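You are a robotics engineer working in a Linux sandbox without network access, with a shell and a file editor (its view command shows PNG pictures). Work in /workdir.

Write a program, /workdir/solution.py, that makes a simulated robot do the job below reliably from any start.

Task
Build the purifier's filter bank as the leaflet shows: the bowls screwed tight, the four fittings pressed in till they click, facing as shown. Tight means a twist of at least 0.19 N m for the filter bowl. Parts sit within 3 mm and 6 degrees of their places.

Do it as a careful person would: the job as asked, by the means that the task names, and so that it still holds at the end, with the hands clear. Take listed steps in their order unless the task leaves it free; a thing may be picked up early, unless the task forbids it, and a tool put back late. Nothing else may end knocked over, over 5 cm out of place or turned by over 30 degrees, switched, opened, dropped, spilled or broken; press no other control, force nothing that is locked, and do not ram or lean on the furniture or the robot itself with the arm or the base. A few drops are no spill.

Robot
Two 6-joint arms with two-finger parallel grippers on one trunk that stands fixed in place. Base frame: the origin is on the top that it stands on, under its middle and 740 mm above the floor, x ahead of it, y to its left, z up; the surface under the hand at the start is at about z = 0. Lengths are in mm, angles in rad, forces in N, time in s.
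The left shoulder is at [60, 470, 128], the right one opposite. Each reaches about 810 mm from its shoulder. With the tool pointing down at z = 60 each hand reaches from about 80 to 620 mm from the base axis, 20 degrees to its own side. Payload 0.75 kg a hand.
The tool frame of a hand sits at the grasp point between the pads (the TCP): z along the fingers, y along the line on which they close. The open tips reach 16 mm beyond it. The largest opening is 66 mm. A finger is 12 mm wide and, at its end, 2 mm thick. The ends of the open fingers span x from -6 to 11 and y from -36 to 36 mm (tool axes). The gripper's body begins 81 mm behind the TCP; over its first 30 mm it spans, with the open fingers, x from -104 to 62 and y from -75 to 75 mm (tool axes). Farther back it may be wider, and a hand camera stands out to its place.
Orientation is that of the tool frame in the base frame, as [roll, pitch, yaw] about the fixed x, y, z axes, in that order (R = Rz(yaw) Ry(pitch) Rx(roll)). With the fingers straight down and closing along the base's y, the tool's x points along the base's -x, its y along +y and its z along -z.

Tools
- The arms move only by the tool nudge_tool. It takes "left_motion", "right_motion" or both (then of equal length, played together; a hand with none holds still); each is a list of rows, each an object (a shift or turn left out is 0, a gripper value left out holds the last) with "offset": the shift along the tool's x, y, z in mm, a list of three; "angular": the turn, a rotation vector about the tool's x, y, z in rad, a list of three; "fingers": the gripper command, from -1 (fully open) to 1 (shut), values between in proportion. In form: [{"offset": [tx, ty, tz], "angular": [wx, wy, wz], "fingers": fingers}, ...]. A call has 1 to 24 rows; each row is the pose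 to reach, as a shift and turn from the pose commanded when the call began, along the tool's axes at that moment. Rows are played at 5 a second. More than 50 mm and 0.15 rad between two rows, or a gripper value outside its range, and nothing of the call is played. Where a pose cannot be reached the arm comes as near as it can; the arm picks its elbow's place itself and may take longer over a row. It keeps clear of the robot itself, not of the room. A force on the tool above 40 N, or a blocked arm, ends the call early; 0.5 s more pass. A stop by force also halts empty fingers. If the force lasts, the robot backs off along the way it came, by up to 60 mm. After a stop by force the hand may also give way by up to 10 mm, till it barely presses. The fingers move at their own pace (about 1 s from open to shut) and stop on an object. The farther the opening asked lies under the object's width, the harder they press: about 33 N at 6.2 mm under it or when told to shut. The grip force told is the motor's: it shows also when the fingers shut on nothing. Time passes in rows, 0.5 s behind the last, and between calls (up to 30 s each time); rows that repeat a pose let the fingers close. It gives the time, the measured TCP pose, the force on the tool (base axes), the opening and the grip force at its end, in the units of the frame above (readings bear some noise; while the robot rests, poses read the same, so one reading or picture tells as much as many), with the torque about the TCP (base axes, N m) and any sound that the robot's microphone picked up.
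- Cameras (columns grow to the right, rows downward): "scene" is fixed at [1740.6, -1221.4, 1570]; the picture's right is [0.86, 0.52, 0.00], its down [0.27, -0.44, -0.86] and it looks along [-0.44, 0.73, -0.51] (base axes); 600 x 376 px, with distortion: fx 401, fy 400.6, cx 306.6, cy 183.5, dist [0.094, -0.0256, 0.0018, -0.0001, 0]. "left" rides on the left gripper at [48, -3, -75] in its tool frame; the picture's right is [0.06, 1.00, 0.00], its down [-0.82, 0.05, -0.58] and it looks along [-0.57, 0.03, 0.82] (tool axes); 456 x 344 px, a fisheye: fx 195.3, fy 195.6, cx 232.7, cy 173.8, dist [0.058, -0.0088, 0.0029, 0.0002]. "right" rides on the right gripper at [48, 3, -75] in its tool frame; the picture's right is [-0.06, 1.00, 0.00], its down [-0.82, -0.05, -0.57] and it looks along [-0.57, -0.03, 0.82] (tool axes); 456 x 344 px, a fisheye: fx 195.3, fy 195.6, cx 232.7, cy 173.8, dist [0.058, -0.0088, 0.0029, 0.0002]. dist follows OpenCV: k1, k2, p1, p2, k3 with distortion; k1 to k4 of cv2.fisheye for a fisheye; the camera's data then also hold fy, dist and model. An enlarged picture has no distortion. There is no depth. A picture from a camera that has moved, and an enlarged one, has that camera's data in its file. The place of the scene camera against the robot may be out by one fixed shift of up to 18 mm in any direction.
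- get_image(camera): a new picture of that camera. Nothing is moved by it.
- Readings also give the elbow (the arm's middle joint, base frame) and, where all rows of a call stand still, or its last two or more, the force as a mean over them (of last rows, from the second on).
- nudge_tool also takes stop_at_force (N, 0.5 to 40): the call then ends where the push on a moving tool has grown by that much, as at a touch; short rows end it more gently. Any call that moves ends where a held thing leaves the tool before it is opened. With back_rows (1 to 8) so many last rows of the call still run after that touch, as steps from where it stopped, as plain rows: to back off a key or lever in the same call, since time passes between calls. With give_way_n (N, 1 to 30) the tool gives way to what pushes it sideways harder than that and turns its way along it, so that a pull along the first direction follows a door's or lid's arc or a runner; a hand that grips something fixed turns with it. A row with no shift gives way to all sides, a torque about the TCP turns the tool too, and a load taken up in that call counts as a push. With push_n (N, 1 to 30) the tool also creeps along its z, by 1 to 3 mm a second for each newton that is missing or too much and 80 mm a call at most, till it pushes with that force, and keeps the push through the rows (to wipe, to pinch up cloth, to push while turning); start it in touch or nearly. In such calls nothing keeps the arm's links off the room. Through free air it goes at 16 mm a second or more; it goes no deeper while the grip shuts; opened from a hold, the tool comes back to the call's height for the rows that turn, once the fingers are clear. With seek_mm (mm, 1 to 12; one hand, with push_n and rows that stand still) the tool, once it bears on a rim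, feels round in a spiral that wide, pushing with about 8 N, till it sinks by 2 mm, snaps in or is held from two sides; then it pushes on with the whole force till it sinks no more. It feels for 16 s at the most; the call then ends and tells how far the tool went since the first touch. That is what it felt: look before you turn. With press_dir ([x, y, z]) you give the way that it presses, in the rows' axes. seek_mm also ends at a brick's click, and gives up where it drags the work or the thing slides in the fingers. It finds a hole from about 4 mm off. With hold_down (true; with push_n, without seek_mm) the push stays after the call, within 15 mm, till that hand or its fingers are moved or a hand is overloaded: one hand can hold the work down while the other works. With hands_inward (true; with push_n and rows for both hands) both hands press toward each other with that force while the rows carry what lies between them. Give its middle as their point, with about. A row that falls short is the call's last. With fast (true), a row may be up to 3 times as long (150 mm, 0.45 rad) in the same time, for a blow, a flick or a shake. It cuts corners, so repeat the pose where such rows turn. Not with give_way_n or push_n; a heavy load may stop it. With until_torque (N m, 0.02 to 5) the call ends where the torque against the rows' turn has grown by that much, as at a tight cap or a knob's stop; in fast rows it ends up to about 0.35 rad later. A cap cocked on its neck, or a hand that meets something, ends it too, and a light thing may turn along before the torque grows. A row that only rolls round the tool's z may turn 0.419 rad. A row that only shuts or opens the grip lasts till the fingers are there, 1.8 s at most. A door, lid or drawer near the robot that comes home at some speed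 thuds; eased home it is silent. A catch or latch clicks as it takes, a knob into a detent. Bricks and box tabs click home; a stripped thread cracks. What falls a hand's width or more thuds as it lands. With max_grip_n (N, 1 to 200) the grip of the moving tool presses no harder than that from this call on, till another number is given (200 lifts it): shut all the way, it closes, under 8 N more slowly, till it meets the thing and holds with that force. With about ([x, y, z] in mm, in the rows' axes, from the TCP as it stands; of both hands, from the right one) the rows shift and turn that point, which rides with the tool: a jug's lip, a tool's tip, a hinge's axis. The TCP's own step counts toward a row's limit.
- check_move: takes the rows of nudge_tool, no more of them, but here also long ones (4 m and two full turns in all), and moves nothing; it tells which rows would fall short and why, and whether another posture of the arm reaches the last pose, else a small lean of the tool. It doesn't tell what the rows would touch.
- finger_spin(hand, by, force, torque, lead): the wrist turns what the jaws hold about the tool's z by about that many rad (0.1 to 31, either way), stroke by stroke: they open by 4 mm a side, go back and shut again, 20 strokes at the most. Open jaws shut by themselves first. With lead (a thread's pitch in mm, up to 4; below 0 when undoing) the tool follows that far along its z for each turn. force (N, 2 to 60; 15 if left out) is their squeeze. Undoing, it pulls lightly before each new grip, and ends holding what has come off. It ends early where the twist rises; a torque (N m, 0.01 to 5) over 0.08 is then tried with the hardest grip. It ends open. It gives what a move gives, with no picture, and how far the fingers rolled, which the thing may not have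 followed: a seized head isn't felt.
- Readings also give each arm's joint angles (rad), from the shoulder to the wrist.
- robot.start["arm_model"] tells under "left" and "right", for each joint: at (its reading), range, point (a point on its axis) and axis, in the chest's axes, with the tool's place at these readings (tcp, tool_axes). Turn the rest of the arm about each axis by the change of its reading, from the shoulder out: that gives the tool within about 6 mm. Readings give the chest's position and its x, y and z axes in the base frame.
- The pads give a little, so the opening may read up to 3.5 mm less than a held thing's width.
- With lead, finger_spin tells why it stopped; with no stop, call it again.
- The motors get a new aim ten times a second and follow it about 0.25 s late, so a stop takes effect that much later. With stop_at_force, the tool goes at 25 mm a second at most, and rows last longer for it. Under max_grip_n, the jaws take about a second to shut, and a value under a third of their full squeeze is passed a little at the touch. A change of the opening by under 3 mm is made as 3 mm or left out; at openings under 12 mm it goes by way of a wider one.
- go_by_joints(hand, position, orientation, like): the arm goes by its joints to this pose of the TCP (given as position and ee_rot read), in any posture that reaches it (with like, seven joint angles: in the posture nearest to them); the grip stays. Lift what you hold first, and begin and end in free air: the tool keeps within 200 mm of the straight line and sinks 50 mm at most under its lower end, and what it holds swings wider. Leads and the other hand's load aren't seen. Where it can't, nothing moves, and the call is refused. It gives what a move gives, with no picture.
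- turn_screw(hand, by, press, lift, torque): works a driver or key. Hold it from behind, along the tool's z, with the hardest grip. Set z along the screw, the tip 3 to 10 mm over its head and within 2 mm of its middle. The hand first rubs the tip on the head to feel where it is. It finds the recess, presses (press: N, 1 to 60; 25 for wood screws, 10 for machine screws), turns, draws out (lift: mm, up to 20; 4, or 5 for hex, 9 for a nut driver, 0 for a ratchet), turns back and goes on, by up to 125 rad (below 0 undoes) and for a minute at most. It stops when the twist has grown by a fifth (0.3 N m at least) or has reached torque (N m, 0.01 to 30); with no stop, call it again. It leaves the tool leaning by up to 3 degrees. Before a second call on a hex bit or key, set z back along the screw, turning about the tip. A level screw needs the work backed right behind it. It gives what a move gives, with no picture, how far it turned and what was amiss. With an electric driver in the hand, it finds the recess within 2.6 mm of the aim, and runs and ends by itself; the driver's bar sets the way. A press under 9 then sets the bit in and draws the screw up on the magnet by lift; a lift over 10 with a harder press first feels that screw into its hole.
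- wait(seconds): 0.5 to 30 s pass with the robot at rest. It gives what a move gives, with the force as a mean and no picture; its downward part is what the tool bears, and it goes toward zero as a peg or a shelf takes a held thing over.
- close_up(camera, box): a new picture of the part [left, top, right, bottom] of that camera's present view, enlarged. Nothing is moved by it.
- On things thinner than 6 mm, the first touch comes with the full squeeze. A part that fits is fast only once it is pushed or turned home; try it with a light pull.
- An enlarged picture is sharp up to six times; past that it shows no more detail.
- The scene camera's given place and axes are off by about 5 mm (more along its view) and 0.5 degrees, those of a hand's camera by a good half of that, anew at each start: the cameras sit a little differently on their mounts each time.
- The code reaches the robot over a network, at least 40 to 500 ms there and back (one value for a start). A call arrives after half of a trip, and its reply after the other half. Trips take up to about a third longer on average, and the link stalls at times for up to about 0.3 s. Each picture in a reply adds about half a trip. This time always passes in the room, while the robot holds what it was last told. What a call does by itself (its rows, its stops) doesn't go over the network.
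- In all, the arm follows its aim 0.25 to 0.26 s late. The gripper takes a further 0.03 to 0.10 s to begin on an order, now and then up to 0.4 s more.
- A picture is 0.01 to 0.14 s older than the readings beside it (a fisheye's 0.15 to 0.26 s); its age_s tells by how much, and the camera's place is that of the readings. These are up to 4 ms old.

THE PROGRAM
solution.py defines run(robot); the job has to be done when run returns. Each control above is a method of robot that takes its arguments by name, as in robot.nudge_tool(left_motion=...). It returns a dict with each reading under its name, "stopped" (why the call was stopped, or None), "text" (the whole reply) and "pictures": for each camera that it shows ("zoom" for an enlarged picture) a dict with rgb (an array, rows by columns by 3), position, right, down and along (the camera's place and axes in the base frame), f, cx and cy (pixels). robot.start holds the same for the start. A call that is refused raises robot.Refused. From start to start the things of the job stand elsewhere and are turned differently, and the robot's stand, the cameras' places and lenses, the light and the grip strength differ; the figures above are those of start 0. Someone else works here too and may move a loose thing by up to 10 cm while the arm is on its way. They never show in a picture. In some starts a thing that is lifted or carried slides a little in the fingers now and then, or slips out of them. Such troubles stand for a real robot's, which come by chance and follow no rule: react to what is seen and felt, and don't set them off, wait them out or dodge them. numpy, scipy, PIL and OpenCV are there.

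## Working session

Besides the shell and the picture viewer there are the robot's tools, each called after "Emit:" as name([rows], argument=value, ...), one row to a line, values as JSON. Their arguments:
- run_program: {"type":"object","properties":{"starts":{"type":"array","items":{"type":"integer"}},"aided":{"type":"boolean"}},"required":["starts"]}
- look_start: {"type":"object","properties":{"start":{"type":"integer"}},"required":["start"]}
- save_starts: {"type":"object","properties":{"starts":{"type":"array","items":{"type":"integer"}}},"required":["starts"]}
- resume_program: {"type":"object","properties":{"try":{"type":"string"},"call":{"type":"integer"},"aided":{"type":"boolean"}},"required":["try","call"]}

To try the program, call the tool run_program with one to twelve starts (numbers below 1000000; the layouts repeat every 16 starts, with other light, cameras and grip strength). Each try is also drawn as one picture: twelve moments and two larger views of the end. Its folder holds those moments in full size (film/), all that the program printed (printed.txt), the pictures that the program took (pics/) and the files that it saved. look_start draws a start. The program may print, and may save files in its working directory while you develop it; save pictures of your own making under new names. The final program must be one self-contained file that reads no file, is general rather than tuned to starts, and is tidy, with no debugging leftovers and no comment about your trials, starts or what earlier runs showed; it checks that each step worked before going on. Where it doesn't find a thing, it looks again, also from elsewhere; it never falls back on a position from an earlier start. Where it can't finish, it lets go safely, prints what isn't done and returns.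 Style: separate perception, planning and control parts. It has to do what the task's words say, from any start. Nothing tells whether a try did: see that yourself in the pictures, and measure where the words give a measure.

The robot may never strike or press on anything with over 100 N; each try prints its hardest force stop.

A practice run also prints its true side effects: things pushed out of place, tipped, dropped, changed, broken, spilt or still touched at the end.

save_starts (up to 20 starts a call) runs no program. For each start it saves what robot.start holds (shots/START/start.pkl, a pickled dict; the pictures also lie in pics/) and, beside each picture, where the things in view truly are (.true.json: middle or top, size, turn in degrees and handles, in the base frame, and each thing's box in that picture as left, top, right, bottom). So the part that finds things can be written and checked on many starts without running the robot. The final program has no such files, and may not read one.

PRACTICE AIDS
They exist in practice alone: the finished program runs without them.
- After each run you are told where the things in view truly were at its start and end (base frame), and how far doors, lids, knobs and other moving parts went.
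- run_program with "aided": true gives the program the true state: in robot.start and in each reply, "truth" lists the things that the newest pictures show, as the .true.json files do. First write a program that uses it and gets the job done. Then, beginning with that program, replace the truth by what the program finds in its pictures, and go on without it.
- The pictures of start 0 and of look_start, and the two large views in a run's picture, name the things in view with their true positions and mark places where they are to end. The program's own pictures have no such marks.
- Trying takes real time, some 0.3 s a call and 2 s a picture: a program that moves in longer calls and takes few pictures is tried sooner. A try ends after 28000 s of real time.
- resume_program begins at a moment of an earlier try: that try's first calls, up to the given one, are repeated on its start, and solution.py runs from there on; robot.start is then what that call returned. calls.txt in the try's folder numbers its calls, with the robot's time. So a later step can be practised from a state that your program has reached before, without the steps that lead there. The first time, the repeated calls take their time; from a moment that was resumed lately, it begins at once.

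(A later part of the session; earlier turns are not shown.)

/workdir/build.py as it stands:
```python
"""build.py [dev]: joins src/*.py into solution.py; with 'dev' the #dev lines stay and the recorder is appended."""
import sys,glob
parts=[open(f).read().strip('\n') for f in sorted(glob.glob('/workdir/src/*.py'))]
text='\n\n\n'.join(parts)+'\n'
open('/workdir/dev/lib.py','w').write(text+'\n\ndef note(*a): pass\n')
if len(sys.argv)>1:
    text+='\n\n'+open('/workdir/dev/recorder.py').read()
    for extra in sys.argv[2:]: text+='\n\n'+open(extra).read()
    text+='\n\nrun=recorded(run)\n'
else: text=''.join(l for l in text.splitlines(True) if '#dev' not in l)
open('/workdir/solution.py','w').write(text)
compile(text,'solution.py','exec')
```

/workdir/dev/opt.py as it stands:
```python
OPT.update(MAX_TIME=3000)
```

```bash
cd /workdir && cat dev/recorder.py; cat dev/lg.sh dev/tr.sh
```

```text
import pickle, time, traceback, builtins
np.set_printoptions(suppress=True,linewidth=220,precision=1)
LOG=[]; OUT=open('out.txt','w'); ARMS=[]; VIEWS=[]; FITS=[]; T0=time.time(); NOW=[0.]
def say(*a):
    a=[str(x).replace("np.float64","").replace("array","") for x in a]
    builtins.print(f'[{len(LOG)} {NOW[0]:.0f}s]',*a,file=OUT,flush=True)
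note=say
def print(*a):
    say('PRINT',*a)
    if not str(a[0]).startswith('While'): builtins.print(*a)
_call=Link.call
def _logged(self,name,**k):
    t=time.time(); r=_call(self,name,**k); NOW[0]=r.get('time',NOW[0])
    LOG.append((name,k,{a:b for a,b in r.items() if a not in('pictures','text')},{a.side:(a.commanded.p,a.commanded.R) for a in ARMS},time.time()-t))
    if r.get('stopped'): say('STOPPED',name,r['stopped'])
    extra=[l for l in r['text'].split('\n') if l and not l.startswith(('time','left_','right_','chest','left joints','right joints','taken','stops so far','head pan')) and 'times; it has' not in l]
    if extra: say('TEXT',extra)
    return r
Link.call=_logged
_init=Arm.__init__
def _init2(self,*a,**k): _init(self,*a,**k); ARMS.append(self)
Arm.__init__=_init2
_look=Arm.look
def _look2(self,*a,**k):
    v=_look(self,*a,**k)
    VIEWS.append(dict(call=len(LOG),side=self.side,png=cv2.imencode('.png',np.clip(v.rgb.round(),0,255).astype(np.uint8))[1],f=v.f,cx=v.centre[0],cy=v.centre[1],p=v.pose.p,R=v.pose.R,q=v.q,tool=(v.tool.p,v.tool.R),opening=self.opening,truth=LOG[-1][2].get('truth')))
    v.index=len(VIEWS)-1
    return v
Arm.look=_look2
SHAPES={id(k.shape):k.name for k in (HEAD,LEAFLET,TRAY,*LEAST_MATCH)}; SHAPES[id(HOLDER)]='HOLDER'; SHAPES[id(PEG)]='PEG'
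_locate=locate
def locate(view,body,others=(),*a,**k):
    prior=body.pose; fit=_locate(view,body,others,*a,**k)
    FITS.append(dict(view=view.index,who=traceback.extract_stack(limit=2)[0].name,name=SHAPES.get(id(body.shape)),prior=(prior.p,prior.R),spread=body.spread,pose=(body.pose.p,body.pose.R),count=fit.count,share=fit.share,others=[(SHAPES.get(id(o.shape)),o.pose.p,o.pose.R) for o in others]))
    return fit
def dump():
    pickle.dump(dict(log=LOG,views=VIEWS,fits=FITS,errors={a.side:a.model.errors for a in ARMS},mounts={a.side:(a.model.nominal_mount.p,a.model.nominal_mount.R) for a in ARMS}),open('log.pkl','wb'))
    say('real time',round(time.time()-T0),'cpu',round(time.process_time()),'pictures',len(VIEWS))
def tr(r,name): return [t for t in r['truth'] if t['name']==name]
# ---- states for resuming
OPT=dict(RESUME=None,STOP_AT=None,MAX_TIME=1e9,MAX_TROUBLES=1e9,PUT_BACK=True)
class Abort(BaseException): pass
JOB=[]
def _p(p): return None if p is None else (p.p,p.R)
def _u(p): return None if p is None else Pose(*p)
def save_state():
    j=JOB[0]; w=j.world; st=j.arms[0].link.robot.start
    pickle.dump(dict(start={k:v for k,v in st.items() if k!='truth'},head=_p(w.head),leaflet=_p(w.leaflet),parts=[(_p(p.pose),p.seat,p.done,p.near,p.clicked,p.turned) for p in w.parts],
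        holders=[(b.shape is PEG,_p(b.pose)) for b in w.holders],trays=[_p(t) for t in w.trays],home=_p(j.home),working=_p(j.working_place),
        arms=[(a.model.errors,a.sag,_p(a.commanded),a.in_step,a.cast) for a in j.arms]),open(f'state_{len(LOG)+OFFSET[0]}.pkl','wb'))
OFFSET=[0]
def note(*a):
    say(*a)
    if a[0] in ('MOVE','PUSH','stroke'): save_state()
    if a[0]=='=== STEP':
        save_state()
        if OPT['STOP_AT'] and OPT['STOP_AT'] in ' '.join(map(str,a[1:])): raise Abort()
    if NOW[0]>OPT['MAX_TIME']: raise Abort()
_jinit=Job.__init__
def _jinit2(self,robot): _jinit(self,robot); JOB.append(self)
Job.__init__=_jinit2
class Proxy:
    def __init__(self,robot,start): self._r,self.start=robot,start
    def __getattr__(self,n): return getattr(self._r,n)
def resumed(robot,path):
    s=pickle.load(open('/workdir/runs/'+path,'rb')); j=Job(Proxy(robot,s['start'])); w=j.world
    OFFSET[0]=int(path.split('_')[-1].split('.')[0])
    w.head,w.leaflet,w.trays,j.home,j.working_place=_u(s['head']),_u(s['leaflet']),[_u(t) for t in s['trays']] if 'trays' in s else [Pose(c*[1,1,0]) for c in s['clearings']],_u(s['home']),_u(s['working'])
    for p,(pose,seat,done,near,*more) in zip(w.parts,s['parts']): p.pose,p.seat,p.done,p.near,p.clicked,p.turned=_u(pose),seat,done,near,*(more or (False,0.))
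    w.holders=[Body(PEG if peg else HOLDER,_u(p)) for peg,p in s['holders']]
    for a,(e,sag,c,step,*cast) in zip(j.arms,s["arms"]): a.model.errors,a.sag,a.commanded,a.in_step,a.cast=e,sag,_u(c),step,(cast or [np.zeros(3)])[0]
    j.arms[0].link.call('wait',seconds=0.5)
    return j
def recorded(f):
    def g(robot):
        try:
            if OPT['RESUME']:
                j=resumed(robot,OPT['RESUME'])
                if OPT.get('EXPERIMENT'): OPT['EXPERIMENT'](j)
                else:
                    try: (j.work_through(STEPS),j.persist('checking',j.inspect),j.work_through(STEPS)) if any(p.done for p in j.world.parts) else j.build()
                    except (Trouble,Hopeless) as t: print(f'Giving up: {t}.')
                    j.tidy_up(); j.report()
            else: f(robot)
        except Abort: say('ABORTED')
        except Exception: say(traceback.format_exc()); builtins.print('EXCEPTION')
        dump()
    return g
#!/bin/bash
# lg.sh run first last [exclude-regex] : compact log between call numbers
awk -v a=$2 -v b=$3 '{n=substr($1,2)+0; if($1!~/^\[/ || (n>=a&&n<=b))print}' /workdir/runs/$1/out.txt | grep -v "head pan\|TEXT \['stop\|${4:-hover\|calib\|\] head }" | sed 's/  */ /g; s/\[ /[/g; s/ \]/]/g' | cut -c1-170
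#!/bin/bash
# tr.sh run [starts]: troubles with their step
r=$1; shift
for d in ${@:-$(ls -d /workdir/runs/${r}_start* | sed 's/.*start//' | sort -n)}; do echo "## $d $(tail -1 /workdir/runs/${r}_start$d/out.txt | cut -c1-70)"
awk '/=== STEP/{step=$0; sub(/.*STEP /,"",step)} /PRINT|Traceback|leant|ABORT/&&!/Not done|is built/{l=$0; sub(/PRINT While /,"",l); sub(/fitting the [a-z ]*: /,"",l); print substr(l,1,105) " <" substr(step,1,26) ">"}' /workdir/runs/${r}_start$d/out.txt | head -${N:-9}; done
```

```bash
cd /workdir && cp -r src src_ctx12 && python3 build.py dev dev/opt.py
```

```text
(no output)
```

Emit:
run_program(starts=[80,81,82,83,85,86,87,89,91,93,94,95], aided=true)

```text
start 80: the program ran to its end; ended at 962 s after 510 calls; force stops 0; side effects: none; picture: runs/029_start80/film.png
truly, at the start (base frame, mm): filter head middle [419.0, -38.0, 24.0], turned 91.0 degrees; core tube middle [366.0, 185.0, 52.0], turned 92.0 degrees; rubber seal middle [446.0, 188.0, 9.0], turned 92.0 degrees; sediment cartridge middle [472.0, -255.0, 44.0], turned 90.0 degrees; end cap middle [550.0, -415.0, 11.0], turned 90.0 degrees; core tube middle [363.0, 265.0, 52.0], turned 92.0 degrees; rubber seal middle [443.0, 268.0, 9.0], turned 92.0 degrees; carbon cartridge middle [472.0, -415.0, 44.0], turned 90.0 degrees; end cap middle [550.0, -335.0, 11.0], turned 90.0 degrees; core tube middle [361.0, 345.0, 52.0], turned 92.0 degrees; rubber seal middle [441.0, 348.0, 9.0], turned 92.0 degrees; mineral cartridge middle [472.0, -335.0, 44.0], turned 90.0 degrees; end cap middle [550.0, -255.0, 11.0], turned 90.0 degrees; filter bowl middle [398.0, -527.0, 28.0], turned 58.0 degrees; filter bowl middle [385.0, -335.0, 60.0], turned 90.0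 degrees; filter bowl middle [385.0, -255.0, 60.0], turned 90.0 degrees
truly, at the end (base frame, mm): filter head middle [419.0, -38.0, 24.0], turned 91.0 degrees; core tube middle [402.0, -121.0, 73.0], turned 3.0 degrees; rubber seal middle [401.0, -121.0, 30.0], turned 3.0 degrees; sediment cartridge middle [472.0, -255.0, 44.0], turned 90.0 degrees; end cap middle [550.0, -415.0, 11.0], turned 90.0 degrees; core tube middle [400.0, -39.0, 73.0], turned 56.0 degrees; rubber seal middle [400.0, -39.0, 30.0], turned 20.0 degrees; carbon cartridge middle [472.0, -415.0, 44.0], turned 90.0 degrees; end cap middle [550.0, -335.0, 11.0], turned 90.0 degrees; core tube middle [400.0, 44.0, 73.0], turned 56.0 degrees; rubber seal middle [397.0, 40.0, 120.0], turned 53.0 degrees; mineral cartridge middle [472.0, -335.0, 44.0], turned 90.0 degrees; end cap middle [550.0, -255.0, 11.0], turned 90.0 degrees; filter bowl middle [398.0, -527.0, 28.0], turned 58.0 degrees; filter bowl middle [385.0, -335.0, 60.0], turned 90.0 degrees; filter bowl middle [385.0, -255.0, 60.0], turned 90.0 degrees
Giving up: the rubber seal is not found.
Not done: rubber seal (socket 3), mineral cartridge (socket 3), carbon cartridge (socket 2), sediment cartridge (socket 1), end cap (socket 3), end cap (socket 2), end cap (socket 1), filter bowl (socket 3), filter bowl (socket 2), filter bowl (socket 1), blue inlet elbow (port 1), yellow outlet elbow (port 4), pressure gauge (port 2), red stopper (port 3).

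start 81: the program ran to its end; ended at 1641 s after 1240 calls; force stops 0; side effects: none; picture: runs/029_start81/film.png
truly, at the start (base frame, mm): filter head middle [511.0, 25.0, 24.0], turned 94.0 degrees; core tube middle [404.0, 249.0, 52.0], turned 89.0 degrees; rubber seal middle [484.0, 248.0, 9.0], turned 89.0 degrees; sediment cartridge middle [518.0, -207.0, 44.0], turned 89.0 degrees; end cap middle [594.0, -368.0, 11.0], turned 89.0 degrees; core tube middle [406.0, 329.0, 52.0], turned 89.0 degrees; carbon cartridge middle [516.0, -367.0, 44.0], turned 89.0 degrees; end cap middle [595.0, -288.0, 11.0], turned 89.0 degrees; core tube middle [408.0, 409.0, 52.0], turned 89.0 degrees; mineral cartridge middle [517.0, -287.0, 44.0], turned 89.0 degrees; end cap middle [596.0, -208.0, 11.0], turned 89.0 degrees; filter bowl middle [542.0, -488.0, 28.0], turned 48.0 degrees; filter bowl middle [430.0, -286.0, 60.0], turned 89.0 degrees; filter bowl middle [431.0, -206.0, 60.0], turned 89.0 degrees; inlet elbow middle [573.0, 403.0, 25.0], turned 89.0 degrees; outlet elbow middle [571.0, 298.0, 25.0], turned 89.0 degrees
truly, at the end (base frame, mm): filter head middle [507.0, 25.0, 24.0], turned 95.0 degrees; core tube middle [496.0, -58.0, 73.0], turned 15.0 degrees; rubber seal middle [495.0, -58.0, 30.0], turned 15.0 degrees; sediment cartridge middle [497.0, -57.0, 74.0], turned 129.0 degrees; end cap middle [496.0, -58.0, 120.0], turned 133.0 degrees; core tube middle [483.0, 105.0, 73.0], turned 72.0 degrees; carbon cartridge middle [489.0, 22.0, 74.0], turned 103.0 degrees; end cap middle [490.0, 23.0, 120.0], turned 137.0 degrees; core tube middle [489.0, 23.0, 73.0], turned 43.0 degrees; mineral cartridge middle [482.0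, 106.0, 74.0], turned 72.0 degrees; end cap middle [483.0, 105.0, 120.0], turned 93.0 degrees; filter bowl middle [496.0, -58.0, 81.0], turned 147.0 degrees; filter bowl middle [489.0, 23.0, 81.0], turned -28.0 degrees; filter bowl middle [482.0, 105.0, 81.0], turned -13.0 degrees; inlet elbow middle [563.0, -102.0, 45.0], turned 94.0 degrees; outlet elbow middle [541.0, 159.0, 45.0], turned 95.0 degrees
The filter bank is built.

start 82: the program ran to its end; ended at 1528 s after 1159 calls; force stops 0; side effects: none; picture: runs/029_start82/film.png
truly, at the start (base frame, mm): filter head middle [524.0, 23.0, 24.0], turned 89.0 degrees; core tube middle [409.0, 269.0, 52.0], turned 83.0 degrees; rubber seal middle [489.0, 259.0, 9.0], turned 83.0 degrees; sediment cartridge middle [522.0, -205.0, 44.0], turned 90.0 degrees; end cap middle [600.0, -365.0, 11.0], turned 90.0 degrees; core tube middle [419.0, 349.0, 52.0], turned 83.0 degrees; rubber seal middle [498.0, 339.0, 9.0], turned 83.0 degrees; carbon cartridge middle [522.0, -365.0, 44.0], turned 90.0 degrees; end cap middle [600.0, -285.0, 11.0], turned 90.0 degrees; core tube middle [429.0, 428.0, 52.0], turned 83.0 degrees; rubber seal middle [508.0, 418.0, 9.0], turned 83.0 degrees; mineral cartridge middle [522.0, -285.0, 44.0], turned 90.0 degrees; end cap middle [600.0, -205.0, 11.0], turned 90.0 degrees; filter bowl middle [435.0, -365.0, 60.0], turned 90.0 degrees; filter bowl middle [435.0, -285.0, 60.0], turned 90.0 degrees; filter bowl middle [435.0, -205.0, 60.0], turned 90.0 degrees
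truly, at the end (base frame, mm): filter head middle [517.0, 25.0, 24.0], turned 89.0 degrees; core tube middle [497.0, -57.0, 73.0], turned 25.0 degrees; rubber seal middle [496.0, -57.0, 29.0], turned 0.0 degrees; sediment cartridge middle [497.0, -56.0, 73.0], turned 120.0 degrees; end cap middle [497.0, -57.0, 120.0], turned 128.0 degrees; core tube middle [499.0, 25.0, 73.0], turned 42.0 degrees; carbon cartridge middle [498.0, 25.0, 74.0], turned 58.0 degrees; end cap middle [498.0, 26.0, 120.0], turned 129.0 degrees; core tube middle [500.0, 107.0, 73.0], turned 42.0 degrees; mineral cartridge middle [500.0, 108.0, 74.0], turned 50.0 degrees; end cap middle [500.0, 108.0, 120.0], turned 89.0 degrees; filter bowl middle [499.0, 25.0, 81.0], turned -96.0 degrees; filter bowl middle [497.0, -57.0, 81.0], turned -86.0 degrees; filter bowl middle [501.0, 107.0, 81.0], turned -12.0 degrees; inlet elbow middle [559.0, -107.0, 45.0], turned 89.0 degrees; outlet elbow middle [565.0, 155.0, 45.0], turned 89.0 degrees
The filter bank is built.

start 83: the program ran to its end; ended at 1688 s after 1280 calls; force stops 0; side effects: none; picture: runs/029_start83/film.png
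truly, at the start (base frame, mm): filter head middle [461.0, -33.0, 24.0], turned 89.0 degrees; core tube middle [417.0, 189.0, 52.0], turned 90.0 degrees; rubber seal middle [497.0, 189.0, 9.0], turned 90.0 degrees; sediment cartridge middle [522.0, -255.0, 44.0], turned 90.0 degrees; end cap middle [600.0, -415.0, 11.0], turned 90.0 degrees; core tube middle [417.0, 269.0, 52.0], turned 90.0 degrees; carbon cartridge middle [522.0, -415.0, 44.0], turned 90.0 degrees; end cap middle [600.0, -335.0, 11.0], turned 90.0 degrees; core tube middle [416.0, 349.0, 52.0], turned 90.0 degrees; mineral cartridge middle [522.0, -335.0, 44.0], turned 90.0 degrees; end cap middle [600.0, -255.0, 11.0], turned 90.0 degrees; filter bowl middle [442.0, -431.0, 60.0], turned 49.0 degrees; filter bowl middle [435.0, -335.0, 60.0], turned 90.0 degrees; filter bowl middle [435.0, -255.0, 60.0], turned 90.0 degrees; inlet elbow middle [581.0, 347.0, 25.0], turned 90.0 degrees; outlet elbow middle [582.0, 242.0, 25.0], turned 90.0 degrees
truly, at the end (base frame, mm): filter head middle [456.0, -39.0, 24.0], turned 90.0 degrees; core tube middle [438.0, -121.0, 73.0], turned -32.0 degrees; rubber seal middle [437.0, -121.0, 30.0], turned 88.0 degrees; sediment cartridge middle [437.0, -122.0, 74.0], turned 117.0 degrees; end cap middle [439.0, -39.0, 121.0], turned 125.0 degrees; core tube middle [438.0, -39.0, 73.0], turned 65.0 degrees; carbon cartridge middle [438.0, -40.0, 74.0], turned 132.0 degrees; end cap middle [437.0, -122.0, 120.0], turned 109.0 degrees; core tube middle [439.0, 43.0, 73.0], turned 56.0 degrees; mineral cartridge middle [438.0, 42.0, 74.0], turned 26.0 degrees; end cap middle [439.0, 42.0, 120.0], turned 96.0 degrees; filter bowl middle [438.0, -121.0, 81.0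], turned -84.0 degrees; filter bowl middle [438.0, -39.0, 81.0], turned -76.0 degrees; filter bowl middle [439.0, 43.0, 81.0], turned -103.0 degrees; inlet elbow middle [500.0, -170.0, 45.0], turned 89.0 degrees; outlet elbow middle [503.0, 91.0, 45.0], turned 90.0 degrees
The filter bank is built.

start 85: the program ran to its end; ended at 1850 s after 1481 calls; force stops 0; side effects: none; picture: runs/029_start85/film.png
truly, at the start (base frame, mm): filter head middle [461.0, -27.0, 24.0], turned 101.0 degrees; core tube middle [435.0, 218.0, 52.0], turned 86.0 degrees; rubber seal middle [515.0, 212.0, 9.0], turned 86.0 degrees; sediment cartridge middle [522.0, -255.0, 44.0], turned 90.0 degrees; end cap middle [600.0, -415.0, 11.0], turned 90.0 degrees; core tube middle [441.0, 298.0, 52.0], turned 86.0 degrees; rubber seal middle [521.0, 292.0, 9.0], turned 86.0 degrees; carbon cartridge middle [522.0, -415.0, 44.0], turned 90.0 degrees; end cap middle [600.0, -335.0, 11.0], turned 90.0 degrees; core tube middle [447.0, 378.0, 52.0], turned 86.0 degrees; rubber seal middle [527.0, 372.0, 9.0], turned 86.0 degrees; mineral cartridge middle [522.0, -335.0, 44.0], turned 90.0 degrees; end cap middle [600.0, -255.0, 11.0], turned 90.0 degrees; filter bowl middle [452.0, -431.0, 60.0], turned -104.0 degrees; filter bowl middle [435.0, -335.0, 60.0], turned 90.0 degrees; filter bowl middle [435.0, -255.0, 60.0], turned 90.0 degrees
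truly, at the end (base frame, mm): filter head middle [456.0, -35.0, 24.0], turned 101.0 degrees; rubber seal middle [453.0, -119.0, 30.0], turned 23.0 degrees; sediment cartridge middle [454.0, -119.0, 74.0], turned 130.0 degrees; end cap middle [454.0, -118.0, 120.0], turned 141.0 degrees; carbon cartridge middle [437.0, -38.0, 74.0], turned 139.0 degrees; end cap middle [438.0, -38.0, 120.0], turned 140.0 degrees; rubber seal middle [421.0, 42.0, 30.0], turned 50.0 degrees; mineral cartridge middle [423.0, 43.0, 74.0], turned 39.0 degrees; end cap middle [422.0, 42.0, 120.0], turned 111.0 degrees; filter bowl middle [454.0, -119.0, 81.0], turned 121.0 degrees; filter bowl middle [438.0, -38.0, 81.0], turned -48.0 degrees; filter bowl middle [422.0, 42.0, 81.0], turned -34.0 degrees; inlet elbow middle [525.0, -154.0, 45.0], turned 100.0 degrees; outlet elbow middle [476.0, 102.0, 45.0], turned 94.0 degrees; pressure gauge middle [508.0, -67.0, 58.0], turned 119.0 degrees; flush stopper middle [592.0, 200.0, 21.0], turned 85.0 degrees
Giving up: fitting the yellow outlet elbow does not work out.
Not done: yellow outlet elbow (port 4), pressure gauge (port 2), red stopper (port 3).

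start 86: the program ran to its end; ended at 1749 s after 1199 calls; force stops 4, the hardest at 50 N; side effects: none; picture: runs/029_start86/film.png
truly, at the start (base frame, mm): filter head middle [485.0, 16.0, 24.0], turned 84.0 degrees; core tube middle [424.0, 267.0, 52.0], turned 83.0 degrees; rubber seal middle [503.0, 257.0, 9.0], turned 83.0 degrees; sediment cartridge middle [505.0, -220.0, 44.0], turned 91.0 degrees; core tube middle [433.0, 346.0, 52.0], turned 83.0 degrees; rubber seal middle [513.0, 337.0, 9.0], turned 83.0 degrees; carbon cartridge middle [507.0, -380.0, 44.0], turned 91.0 degrees; end cap middle [584.0, -299.0, 11.0], turned 91.0 degrees; core tube middle [443.0, 426.0, 52.0], turned 83.0 degrees; rubber seal middle [523.0, 416.0, 9.0], turned 83.0 degrees; mineral cartridge middle [506.0, -300.0, 44.0], turned 91.0 degrees; end cap middle [582.0, -219.0, 11.0], turned 91.0 degrees; filter bowl middle [421.0, -382.0, 60.0], turned 91.0 degrees; filter bowl middle [419.0, -302.0, 60.0], turned 91.0 degrees; filter bowl middle [418.0, -222.0, 60.0], turned 91.0 degrees; inlet elbow middle [607.0, 403.0, 25.0], turned 83.0 degrees
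truly, at the end (base frame, mm): filter head middle [480.0, 13.0, 24.0], turned 83.0 degrees; rubber seal middle [452.0, -66.0, 30.0], turned 6.0 degrees; sediment cartridge middle [452.0, -65.0, 74.0], turned 115.0 degrees; end cap middle [452.0, -66.0, 120.0], turned 124.0 degrees; core tube middle [462.0, 15.0, 73.0], turned 50.0 degrees; rubber seal middle [471.0, 97.0, 30.0], turned 47.0 degrees; carbon cartridge middle [462.0, 16.0, 74.0], turned 43.0 degrees; end cap middle [462.0, 16.0, 120.0], turned 134.0 degrees; core tube middle [472.0, 96.0, 73.0], turned 47.0 degrees; mineral cartridge middle [471.0, 97.0, 74.0], turned 37.0 degrees; end cap middle [472.0, 97.0, 120.0], turned 84.0 degrees; filter bowl middle [462.0, 15.0, 81.0], turned -77.0 degrees; filter bowl middle [452.0, -67.0, 81.0], turned -60.0 degrees; filter bowl middle [472.0, 96.0, 81.0], turned -26.0 degrees; inlet elbow middle [508.0, -123.0, 45.0], turned 83.0 degrees; outlet elbow middle [540.0, 137.0, 45.0], turned 83.0 degrees
The filter bank is built.

start 87: the program ran to its end; ended at 1758 s after 1322 calls; force stops 0; side effects: none; picture: runs/029_start87/film.png
truly, at the start (base frame, mm): filter head middle [501.0, 13.0, 24.0], turned 95.0 degrees; core tube middle [440.0, 251.0, 52.0], turned 92.0 degrees; rubber seal middle [520.0, 254.0, 9.0], turned 92.0 degrees; sediment cartridge middle [522.0, -205.0, 44.0], turned 90.0 degrees; end cap middle [600.0, -365.0, 11.0], turned 90.0 degrees; core tube middle [437.0, 331.0, 52.0], turned 92.0 degrees; carbon cartridge middle [522.0, -365.0, 44.0], turned 90.0 degrees; end cap middle [600.0, -285.0, 11.0], turned 90.0 degrees; core tube middle [433.0, 410.0, 52.0], turned 92.0 degrees; rubber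 seal middle [513.0, 414.0, 9.0], turned 92.0 degrees; mineral cartridge middle [522.0, -285.0, 44.0], turned 90.0 degrees; end cap middle [600.0, -205.0, 11.0], turned 90.0 degrees; filter bowl middle [378.0, -523.0, 28.0], turned -110.0 degrees; filter bowl middle [435.0, -285.0, 60.0], turned 90.0 degrees; filter bowl middle [435.0, -205.0, 60.0], turned 90.0 degrees; outlet elbow middle [603.0, 310.0, 25.0], turned 92.0 degrees
truly, at the end (base frame, mm): filter head middle [497.0, 16.0, 24.0], turned 95.0 degrees; core tube middle [486.0, -67.0, 73.0], turned 101.0 degrees; rubber seal middle [485.0, -68.0, 30.0], turned 101.0 degrees; sediment cartridge middle [486.0, -68.0, 74.0], turned 132.0 degrees; end cap middle [486.0, -66.0, 120.0], turned 137.0 degrees; core tube middle [479.0, 14.0, 73.0], turned 47.0 degrees; carbon cartridge middle [478.0, 13.0, 74.0], turned 122.0 degrees; end cap middle [479.0, 14.0, 120.0], turned 122.0 degrees; core tube middle [472.0, 97.0, 73.0], turned 60.0 degrees; mineral cartridge middle [472.0, 97.0, 74.0], turned 54.0 degrees; end cap middle [472.0, 97.0, 120.0], turned 82.0 degrees; filter bowl middle [485.0, -67.0, 81.0], turned -49.0 degrees; filter bowl middle [472.0, 97.0, 81.0], turned -112.0 degrees; filter bowl middle [479.0, 15.0, 81.0], turned -97.0 degrees; inlet elbow middle [552.0, -110.0, 45.0], turned 94.0 degrees; outlet elbow middle [531.0, 150.0, 45.0], turned 95.0 degrees
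The filter bank is built.

start 89: the program ran to its end; ended at 1658 s after 1187 calls; force stops 0; side effects: none; picture: runs/029_start89/film.png
truly, at the start (base frame, mm): filter head middle [534.0, 19.0, 24.0], turned 94.0 degrees; core tube middle [454.0, 252.0, 52.0], turned 93.0 degrees; sediment cartridge middle [522.0, -205.0, 44.0], turned 90.0 degrees; end cap middle [600.0, -365.0, 11.0], turned 90.0 degrees; core tube middle [450.0, 332.0, 52.0], turned 93.0 degrees; carbon cartridge middle [522.0, -365.0, 44.0], turned 90.0 degrees; end cap middle [600.0, -285.0, 11.0], turned 90.0 degrees; core tube middle [447.0, 412.0, 52.0], turned 93.0 degrees; mineral cartridge middle [522.0, -285.0, 44.0], turned 90.0 degrees; end cap middle [600.0, -205.0, 11.0], turned 90.0 degrees; filter bowl middle [482.0, -506.0, 28.0], turned -176.0 degrees; filter bowl middle [435.0, -285.0, 60.0], turned 90.0 degrees; filter bowl middle [435.0, -205.0, 60.0], turned 90.0 degrees; pressure gauge middle [614.0, 369.0, 37.0], turned 93.0 degrees; filter leaflet middle [240.0, 139.0, 133.0], turned 89.0 degrees; filter bowl tray middle [520.0, -285.0, 7.0], turned 90.0 degrees
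truly, at the end (base frame, mm): filter head middle [529.0, 23.0, 24.0], turned 93.0 degrees; core tube middle [515.0, -60.0, 73.0], turned 104.0 degrees; sediment cartridge middle [516.0, -60.0, 73.0], turned 125.0 degrees; end cap middle [516.0, -60.0, 120.0], turned 133.0 degrees; core tube middle [506.0, 104.0, 73.0], turned 63.0 degrees; carbon cartridge middle [512.0, 22.0, 74.0], turned 114.0 degrees; end cap middle [511.0, 22.0, 120.0], turned 135.0 degrees; core tube middle [511.0, 22.0, 73.0], turned 53.0 degrees; mineral cartridge middle [506.0, 105.0, 74.0], turned 74.0 degrees; end cap middle [507.0, 104.0, 120.0], turned 103.0 degrees; filter bowl middle [516.0, -60.0, 81.0], turned 110.0 degrees; filter bowl middle [511.0, 22.0, 81.0], turned -91.0 degrees; filter bowl middle [506.0, 104.0, 81.0], turned -12.0 degrees; inlet elbow middle [581.0, -105.0, 45.0], turned 93.0 degrees; outlet elbow middle [566.0, 156.0, 45.0], turned 93.0 degrees; pressure gauge middle [576.0, -15.0, 57.0], turned 93.0 degrees
The filter bank is built.

start 91: the program ran to its end; ended at 1594 s after 1129 calls; force stops 0; side effects: none; picture: runs/029_start91/film.png
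truly, at the start (base frame, mm): filter head middle [454.0, 20.0, 24.0], turned 88.0 degrees; core tube middle [364.0, 262.0, 52.0], turned 85.0 degrees; rubber seal middle [443.0, 255.0, 9.0], turned 85.0 degrees; sediment cartridge middle [472.0, -205.0, 44.0], turned 90.0 degrees; end cap middle [550.0, -365.0, 11.0], turned 90.0 degrees; core tube middle [370.0, 341.0, 52.0], turned 85.0 degrees; rubber seal middle [450.0, 335.0, 9.0], turned 85.0 degrees; carbon cartridge middle [472.0, -365.0, 44.0], turned 90.0 degrees; end cap middle [550.0, -285.0, 11.0], turned 90.0 degrees; core tube middle [376.0, 421.0, 52.0], turned 85.0 degrees; rubber seal middle [456.0, 415.0, 9.0], turned 85.0 degrees; mineral cartridge middle [472.0, -285.0, 44.0], turned 90.0 degrees; end cap middle [550.0, -205.0, 11.0], turned 90.0 degrees; filter bowl middle [425.0, -488.0, 28.0], turned -179.0 degrees; filter bowl middle [385.0, -285.0, 60.0], turned 90.0 degrees; filter bowl middle [385.0, -205.0, 60.0], turned 90.0 degrees
truly, at the end (base frame, mm): filter head middle [448.0, 13.0, 24.0], turned 88.0 degrees; core tube middle [426.0, -69.0, 73.0], turned 103.0 degrees; rubber seal middle [426.0, -69.0, 30.0], turned 103.0 degrees; sediment cartridge middle [427.0, -69.0, 74.0], turned 119.0 degrees; end cap middle [426.0, -69.0, 120.0], turned 127.0 degrees; core tube middle [432.0, 95.0, 73.0], turned 44.0 degrees; rubber seal middle [429.0, 14.0, 30.0], turned 41.0 degrees; carbon cartridge middle [431.0, 14.0, 74.0], turned 138.0 degrees; end cap middle [430.0, 14.0, 120.0], turned 137.0 degrees; core tube middle [430.0, 13.0, 73.0], turned 41.0 degrees; rubber seal middle [432.0, 95.0, 30.0], turned 44.0 degrees; mineral cartridge middle [433.0, 96.0, 74.0], turned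 46.0 degrees; end cap middle [433.0, 96.0, 120.0], turned 77.0 degrees; filter bowl middle [427.0, -69.0, 81.0], turned 133.0 degrees; filter bowl middle [430.0, 13.0, 81.0], turned -32.0 degrees; filter bowl middle [433.0, 95.0, 81.0], turned -13.0 degrees
The filter bank is built.

start 93: the program ran to its end; ended at 827 s after 648 calls; force stops 0; side effects: none; picture: runs/029_start93/film.png
truly, at the start (base frame, mm): filter head middle [513.0, 20.0, 24.0], turned 80.0 degrees; core tube middle [439.0, 260.0, 52.0], turned 85.0 degrees; rubber seal middle [519.0, 253.0, 9.0], turned 85.0 degrees; sediment cartridge middle [522.0, -205.0, 44.0], turned 90.0 degrees; core tube middle [446.0, 340.0, 52.0], turned 85.0 degrees; rubber seal middle [526.0, 333.0, 9.0], turned 85.0 degrees; carbon cartridge middle [522.0, -365.0, 44.0], turned 90.0 degrees; end cap middle [600.0, -285.0, 11.0], turned 90.0 degrees; core tube middle [454.0, 420.0, 52.0], turned 85.0 degrees; rubber seal middle [533.0, 412.0, 9.0], turned 85.0 degrees; mineral cartridge middle [522.0, -285.0, 44.0], turned 90.0 degrees; end cap middle [600.0, -205.0, 11.0], turned 90.0 degrees; filter bowl middle [458.0, -458.0, 28.0], turned 179.0 degrees; filter bowl middle [435.0, -285.0, 60.0], turned 90.0 degrees; filter bowl middle [435.0, -205.0, 60.0], turned 90.0 degrees; inlet elbow middle [618.0, 402.0, 25.0], turned 85.0 degrees
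truly, at the end (base frame, mm): filter head middle [506.0, 22.0, 24.0], turned 80.0 degrees; sediment cartridge middle [475.0, -56.0, 74.0], turned 112.0 degrees; end cap middle [474.0, -57.0, 120.0], turned 121.0 degrees; core tube middle [502.0, 106.0, 73.0], turned 43.0 degrees; carbon cartridge middle [489.0, 25.0, 74.0], turned 100.0 degrees; end cap middle [488.0, 24.0, 120.0], turned 111.0 degrees; core tube middle [488.0, 24.0, 73.0], turned 37.0 degrees; rubber seal middle [502.0, 106.0, 30.0], turned 34.0 degrees; mineral cartridge middle [503.0, 105.0, 74.0], turned 43.0 degrees; end cap middle [502.0, 105.0, 120.0], turned 92.0 degrees; filter bowl middle [458.0, -458.0, 28.0], turned 179.0 degrees; filter bowl middle [301.0, -354.0, 56.0], turned 160.0 degrees; filter bowl middle [435.0, -205.0, 60.0], turned 90.0 degrees; inlet elbow middle [530.0, -115.0, 46.0], turned 96.0 degrees; outlet elbow middle [605.0, 299.0, 25.0], turned 85.0 degrees; pressure gauge middle [543.0, -26.0, 58.0], turned 97.0 degrees
Giving up: fitting the filter bowl does not work out.
Not done: filter bowl (socket 3), filter bowl (socket 2), filter bowl (socket 1), blue inlet elbow (port 1), yellow outlet elbow (port 4), pressure gauge (port 2), red stopper (port 3).

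start 94: the program ran to its end; ended at 1669 s after 1202 calls; force stops 3, the hardest at 57 N; side effects: none; picture: runs/029_start94/film.png
truly, at the start (base frame, mm): filter head middle [404.0, -28.0, 24.0], turned 92.0 degrees; core tube middle [359.0, 208.0, 52.0], turned 89.0 degrees; rubber seal middle [439.0, 206.0, 9.0], turned 89.0 degrees; sediment cartridge middle [472.0, -255.0, 44.0], turned 90.0 degrees; end cap middle [550.0, -415.0, 11.0], turned 90.0 degrees; core tube middle [360.0, 288.0, 52.0], turned 89.0 degrees; rubber seal middle [440.0, 286.0, 9.0], turned 89.0 degrees; carbon cartridge middle [472.0, -415.0, 44.0], turned 90.0 degrees; end cap middle [550.0, -335.0, 11.0], turned 90.0 degrees; core tube middle [361.0, 368.0, 52.0], turned 89.0 degrees; rubber seal middle [441.0, 366.0, 9.0], turned 89.0 degrees; mineral cartridge middle [472.0, -335.0, 44.0], turned 90.0 degrees; end cap middle [550.0, -255.0, 11.0], turned 90.0 degrees; filter bowl middle [425.0, -516.0, 28.0], turned -29.0 degrees; filter bowl middle [385.0, -335.0, 60.0], turned 90.0 degrees; filter bowl middle [385.0, -255.0, 60.0], turned 90.0 degrees
truly, at the end (base frame, mm): filter head middle [403.0, -23.0, 24.0], turned 92.0 degrees; core tube middle [387.0, -106.0, 73.0], turned 8.0 degrees; rubber seal middle [387.0, -107.0, 30.0], turned -22.0 degrees; sediment cartridge middle [388.0, -106.0, 74.0], turned 123.0 degrees; end cap middle [385.0, -24.0, 120.0], turned 131.0 degrees; core tube middle [385.0, -24.0, 73.0], turned 58.0 degrees; rubber seal middle [385.0, -25.0, 30.0], turned 24.0 degrees; carbon cartridge middle [385.0, -24.0, 74.0], turned 111.0 degrees; end cap middle [382.0, 58.0, 120.0], turned 91.0 degrees; core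 tube middle [382.0, 58.0, 73.0], turned 54.0 degrees; rubber seal middle [382.0, 59.0, 30.0], turned 54.0 degrees; mineral cartridge middle [384.0, 59.0, 74.0], turned 60.0 degrees; end cap middle [387.0, -107.0, 120.0], turned 115.0 degrees; filter bowl middle [388.0, -106.0, 81.0], turned 98.0 degrees; filter bowl middle [383.0, 58.0, 81.0], turned -78.0 degrees; filter bowl middle [385.0, -24.0, 81.0], turned -84.0 degrees
The filter bank is built.

start 95: the program ran to its end; ended at 1861 s after 1230 calls; force stops 2, the hardest at 42 N; side effects: none; picture: runs/029_start95/film.png
truly, at the start (base frame, mm): filter head middle [443.0, 27.0, 24.0], turned 93.0 degrees; core tube middle [440.0, 261.0, 52.0], turned 93.0 degrees; rubber seal middle [520.0, 265.0, 9.0], turned 93.0 degrees; sediment cartridge middle [511.0, -227.0, 44.0], turned 92.0 degrees; end cap middle [593.0, -384.0, 11.0], turned 92.0 degrees; core tube middle [435.0, 341.0, 52.0], turned 93.0 degrees; rubber seal middle [515.0, 345.0, 9.0], turned 93.0 degrees; carbon cartridge middle [515.0, -387.0, 44.0], turned 92.0 degrees; end cap middle [591.0, -304.0, 11.0], turned 92.0 degrees; core tube middle [430.0, 420.0, 52.0], turned 93.0 degrees; rubber seal middle [510.0, 425.0, 9.0], turned 93.0 degrees; mineral cartridge middle [513.0, -307.0, 44.0], turned 92.0 degrees; end cap middle [589.0, -224.0, 11.0], turned 92.0 degrees; filter bowl middle [447.0, -482.0, 28.0], turned -135.0 degrees; filter bowl middle [426.0, -309.0, 60.0], turned 92.0 degrees; filter bowl middle [424.0, -229.0, 60.0], turned 92.0 degrees
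truly, at the end (base frame, mm): filter head middle [438.0, 29.0, 24.0], turned 93.0 degrees; core tube middle [425.0, -54.0, 73.0], turned 41.0 degrees; sediment cartridge middle [425.0, -54.0, 74.0], turned 126.0 degrees; end cap middle [426.0, -53.0, 120.0], turned 135.0 degrees; core tube middle [420.0, 28.0, 73.0], turned 76.0 degrees; rubber seal middle [415.0, 111.0, 30.0], turned 59.0 degrees; carbon cartridge middle [421.0, 29.0, 74.0], turned 114.0 degrees; end cap middle [420.0, 29.0, 120.0], turned 135.0 degrees; core tube middle [415.0, 110.0, 73.0], turned 59.0 degrees; mineral cartridge middle [416.0, 111.0, 74.0], turned 75.0 degrees; end cap middle [415.0, 111.0, 120.0], turned 97.0 degrees; filter bowl middle [425.0, -54.0, 81.0], turned 127.0 degrees; filter bowl middle [420.0, 28.0, 81.0], turned -90.0 degrees; filter bowl middle [415.0, 110.0, 81.0], turned -6.0 degrees; inlet elbow middle [491.0, -99.0, 45.0], turned 94.0 degrees; outlet elbow middle [475.0, 162.0, 45.0], turned 94.0 degrees
The filter bank is built.
```

```bash
cd /workdir && N=14 bash dev/tr.sh 029
```

```text
## 80 [510 962s] real time 1952 cpu 91 pictures 179
[204 388s] the rubber seal is not where it should be. <rubber seal -82.0 True>
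[405 736s] the rubber seal is not where it should be. <rubber seal 82.0 True>
[509 957s] PRINT Giving up: the rubber seal is not found. <rubber seal 82.0 True>
## 81 [1240 1641s] real time 5541 cpu 135 pictures 327
[832 1093s] the filter bowl does not go onto its seat. <filter bowl 0.0 True>
## 82 [1159 1528s] real time 5249 cpu 126 pictures 303
[1155 1518s] sliding the head: the filter head is not where it was. <tidy>
## 83 [1280 1688s] real time 5951 cpu 147 pictures 340
[1034 1360s] the filter bowl does not go onto its seat. <filter bowl -82.0 True>
## 85 [1481 1850s] real time 6089 cpu 160 pictures 420
[1463 1820s] PRINT Giving up: fitting the yellow outlet elbow does not work out. <yellow outlet elbow 123.0 >
## 86 [1199 1749s] real time 5417 cpu 135 pictures 321
## 87 [1322 1758s] real time 5665 cpu 139 pictures 326
## 89 [1187 1658s] real time 5454 cpu 133 pictures 314
## 91 [1129 1594s] real time 4931 cpu 130 pictures 302
## 93 [648 827s] real time 2119 cpu 104 pictures 186
[626 782s] the right arm has no clear way. <filter bowl 82.0 True>
[627 783s] the right arm has no clear way. <filter bowl 82.0 True>
[628 785s] the right arm has no clear way. <filter bowl 82.0 True>
[628 785s] the right arm has no clear way. <filter bowl 82.0 True>
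[628 785s] the right arm has no clear way. <filter bowl 82.0 True>
[628 785s] the right arm has no clear way. <filter bowl 82.0 True>
[628 785s] the right arm has no clear way. <filter bowl 82.0 True>
[628 785s] the right arm has no clear way. <filter bowl 82.0 True>
[628 785s] the right arm has no clear way. <filter bowl 82.0 True>
[628 785s] the right arm has no clear way. <filter bowl 82.0 True>
[628 785s] the right arm has no clear way. <filter bowl 82.0 True>
[628 785s] the right arm has no clear way. <filter bowl 82.0 True>
[628 785s] the right arm has no clear way. <filter bowl 82.0 True>
[628 785s] the right arm has no clear way. <filter bowl 82.0 True>
## 94 [1202 1669s] real time 5616 cpu 143 pictures 323
[523 736s] the end cap is not where it should be. <end cap 82.0 True>
## 95 [1230 1861s] real time 6048 cpu 135 pictures 318
```

```bash
cd /workdir && bash dev/lg.sh 029_start80 175 215; echo ......; bash dev/lg.sh 029_start80 380 425; echo; echo ==== 93; bash dev/lg.sh 029_start93 598 628 | uniq | head -30
```

```text
[175 339s] gripped 16.6 32.6 [0. -0.3 -1.2]
[177 341s] fit core tube 60 0 98 0.9 [1. -0.7 0.4 -0. -0.4 0.1] match 0.57
[177 341s] load core tube 60 [-1.2 -0.3 -0.1 -0.1 -0.4 -0.]
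[179 345s] fit core tube 61 0 98 0.88 [-0.4 0.4 -0. 0.3 0.2 0.] match 0.57
[179 345s] load core tube 61 [0.5 -0. -0.1 -0. 0.4 0.]
[182 348s] fit core tube 63 0 98 0.8 [0.1 -0.1 0. -0.1 -0.1 0.] match 0.59
[182 348s] load core tube 63 [-0.2 0. 0. -0. -0.2 0.]
[186 354s] TRY core tube 0 1.2 [0.1 -0.6 -4.9] F [0.9, -1.1, 1.7]
[187 356s] push 0.0 [0.3 -0.4 29.] lag 1.8 aside [0. 0.] F [0.4, -1.3, 2.2] 16.6 
[188 358s] push 0.9 [1.2 -0.7 26.7] lag 3.7 aside [-0.1 0.2] F [0.9, 0.2, 12.8] 16.6 
[189 359s] push 2.7 [1.3 -0.7 26.7] lag 3.7 aside [-0.7 0.6] F [2.1, -3.7, 9.4] 16.6 
[190 361s] push 8.7 [0.5 -0.2 26.3] lag 3.3 aside [-1.4 0.9] F [0.7, -0.4, 20.4] 16.6 
[195 366s] fit core tube 66 0 132 0.86 [0.3 0.6 1.3 -0. -0. 0.] match 0.65
[195 366s] seated core tube 66 (([0.3, 0.6, 26.3]), ([-0., 0.]), 'yaw', -50.0)
[195 366s] === STEP rubber seal -82.0 True
[195 366s] MOVE 3.3 left [448. 193. 4.] -> (-17.0, -82.0) hd/lean [20, 40] w 7.8
[197 375s] fit rubber seal 67 0 182 0.01 [1. -1.6 -0. -0. -0. -0.] match 0.0
[197 375s] loose rubber seal 67 None
[198 375s] fit rubber seal 68 0 183 0.0 [0. 0. 0. 0. 0. 0.] match 0.0
[198 375s] loose rubber seal 68 None
[200 380s] fit rubber seal 69 0 141 0.0 [0. 0. 0. 0. 0. 0.] match 0.0
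[200 380s] loose rubber seal 69 None
[202 384s] fit rubber seal 70 0 142 0.0 [0. 0. 0. 0. 0. 0.] match 0.0
[202 384s] loose rubber seal 70 None
[204 388s] fit rubber seal 71 0 137 0.0 [0. 0. 0. 0. 0. 0.] match 0.0
[204 388s] loose rubber seal 71 None
[204 388s] PRINT While fitting the rubber seal: the rubber seal is not where it should be.
[208 395s] found rubber seal 1 [((0.76), ([494., 266., 4.]), (1.0))]
[210 399s] fit rubber seal 74 0 138 0.88 [0.8 0.5 -1.5 0.2 0.2 0.] match 0.67
[212 402s] fit rubber seal 75 0 140 0.89 [0.4 -0.3 0. -0. 0. 0.] match 0.67
[212 402s] loose rubber seal 75 [0.4 -0.3 0. -0. 0. 0.]
[212 402s] MOVE 3.3 left [494. 265. 3.] -> (-17.0, -82.0) hd/lean [30, 40] w 7.8
[214 411s] fit rubber seal 76 0 190 0.91 [-0.3 0.1 0.6 0.1 0. 0.] match 0.68
[214 411s] loose rubber seal 76 [-0.3 0.1 0.6 0.1 0. 0.]
......
[387 706s] gripped 30.1 [0.4 2. 0.4] slant -8 24
[389 712s] push 6.0 [2.3 0.1 117.4] lag 7.0 aside [0. 0.] F [2.7, -3.8, 19.7] 17.0 
[390 714s] push 9.5 [1.2 -0.2 117.1] lag 7.2 aside [-1.2 -0.] F [3.5, -4.1, 23.1] 17.0 
[391 715s] push 13.2 [0.8 -0.1 116.6] lag 7.0 aside [-1.7 0.1] F [2.6, -4.0, 28.3] 17.1 
[396 720s] fit rubber seal 122 0 192 0.24 [1.3 0.5 -2.4 0.2 0.1 -0.] match 0.08
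[396 720s] fit rubber seal 122 1 191 0.26 [-0.2 0.5 -3.9 -1. 6.2 0.] match 0.12
[396 720s] seated rubber seal 122 None
[399 724s] fit rubber seal 124 0 135 0.24 [1.2 0.5 0.2 0.3 0.3 0.] match 0.07
[399 724s] fit rubber seal 124 1 135 0.28 [-2.4 -0.4 1.3 -2.2 -6.4 0.] match 0.14
[399 724s] seated rubber seal 124 None
[402 730s] fit rubber seal 126 0 134 0.24 [-0.3 -0.8 -0.1 0.1 -0.1 -0.] match 0.22
[402 730s] fit rubber seal 126 1 131 0.37 [-1.6 -1.6 -1.2 1. -10.5 -0.] match 0.34
[402 730s] seated rubber seal 126 None
[405 736s] fit rubber seal 128 0 135 0.21 [0.1 0.1 -0.3 -0.3 -0.1 0.] match 0.03
[405 736s] fit rubber seal 128 1 135 0.24 [-1.4 -1.8 0.3 2.7 -7.6 -0.] match 0.15
[405 736s] seated rubber seal 128 None
[405 736s] PRINT While fitting the rubber seal: the rubber seal is not where it should be.
[408 741s] fit rubber seal 130 0 67 0.21 [0. -0.1 0.3 0. 0. -0.] match 0.0
[408 741s] fit rubber seal 130 1 58 0.24 [1.3 -0.8 3.7 3.9 3.6 0.] match 0.0
[408 741s] seated rubber seal 130 None
[411 746s] fit rubber seal 132 0 66 0.3 [-1.1 -0.6 -2.2 -0. -0.3 0.] match 0.0
[411 746s] fit rubber seal 132 1 65 0.29 [1.9 2.6 6.1 -5.9 4.4 0.] match 0.0
[411 746s] seated rubber seal 132 None
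[414 752s] fit rubber seal 134 0 66 0.29 [-0.5 0.6 -2. -0.2 -0. -0.] match 0.0
[414 752s] fit rubber seal 134 1 66 0.32 [-0.6 0.4 -2. -3.4 -0.1 -0.] match 0.0
[414 752s] seated rubber seal 134 None
[418 760s] found rubber seal 1 []
[422 770s] found rubber seal 1 []

==== 93
[598 744s] fit end cap 174 0 222 0.77 [0.4 -0.6 0.4 0.2 -0.1 -0.] match 0.63
[598 744s] seated end cap 174 (([0.4, -0.6, 113.7]), ([-0.1, -0.2]), 'yaw', 50.0)
[598 744s] === STEP filter bowl 82.0 True
[598 744s] MOVE 6.8 right [448. -279. 4.] -> (-17.0, 82.0) hd/lean [130, -45] w 53
[600 751s] fit filter bowl 175 0 180 0.55 [0.1 0.4 0.7 0.6 0.2 -0.] match 0.43
[600 751s] loose filter bowl 175 [0.1 0.4 0.7 0.6 0.2 -0.]
[602 753s] fit filter bowl 176 0 180 0.53 [-0.1 -0.7 0.2 -0.2 0. 0.] match 0.41
[602 753s] loose filter bowl 176 [-0.1 -0.7 0.2 -0.2 0. 0.]
[605 757s] at grasp [0. -0.4 0.1]
[606 758s] gripped 52.1 29.7 [-0.3 -0.2 0.4]
[608 760s] fit filter bowl 177 0 72 0.61 [-0.6 -0.4 -1.7 0.2 0.5 0.1] match 0.3
[608 760s] fit filter bowl 177 1 93 0.6 [1.6 -5.5 -4.8 -2.4 -0.5 -0.7] match 0.4
[608 760s] load filter bowl 177 [-1.2 -0.7 1.3 0.3 0.5 0.1]
[610 764s] fit filter bowl 178 0 74 0.69 [-1.3 -0.4 0.5 -0.3 0.6 0.] match 0.04
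[610 764s] fit filter bowl 178 1 88 0.73 [3.6 2. -3.1 0.9 -1.7 -0.] match 0.45
[610 764s] load filter bowl 178 [-5.1 0.6 -0.6 -0.2 -1.9 -0.2]
[616 771s] fit filter bowl 179 0 177 0.56 [-4.6 -1. 0.6 0.2 0.1 -0.] match 0.46
[616 771s] loose filter bowl 179 [-4.6 -1. 0.6 0.2 0.1 -0.]
[616 771s] MOVE 6.5 right [315. -349. 1.] -> (-17.0, 82.0) hd/lean [-160, -45] w 53
[618 773s] fit filter bowl 180 0 174 0.57 [-0. -0.2 -0.8 -0.1 0.3 -0.] match 0.38
[618 773s] loose filter bowl 180 [-0. -0.2 -0.8 -0.1 0.3 -0.]
[620 775s] fit filter bowl 181 0 176 0.59 [0.4 0.1 0.1 -0.1 0.1 -0.] match 0.47
[620 775s] loose filter bowl 181 [0.4 0.1 0.1 -0.1 0.1 -0.]
[623 779s] at grasp [-0.4 0.9 -0.1]
[624 780s] gripped 51.9 30.3 [-0.4 0.6 -0.]
[626 782s] fit filter bowl 182 0 83 0.76 [3.7 1.3 -3.8 0.5 -1.5 0.] match 0.4
[626 782s] load filter bowl 182 [-5.5 -0.1 -0.1 0. -1.6 0.]
[626 782s] PRINT While fitting the filter bowl: the right arm has no clear way.
[627 783s] PRINT While fitting the filter bowl: the right arm has no clear way.
[628 785s] PRINT While fitting the filter bowl: the right arm has no clear way.
```

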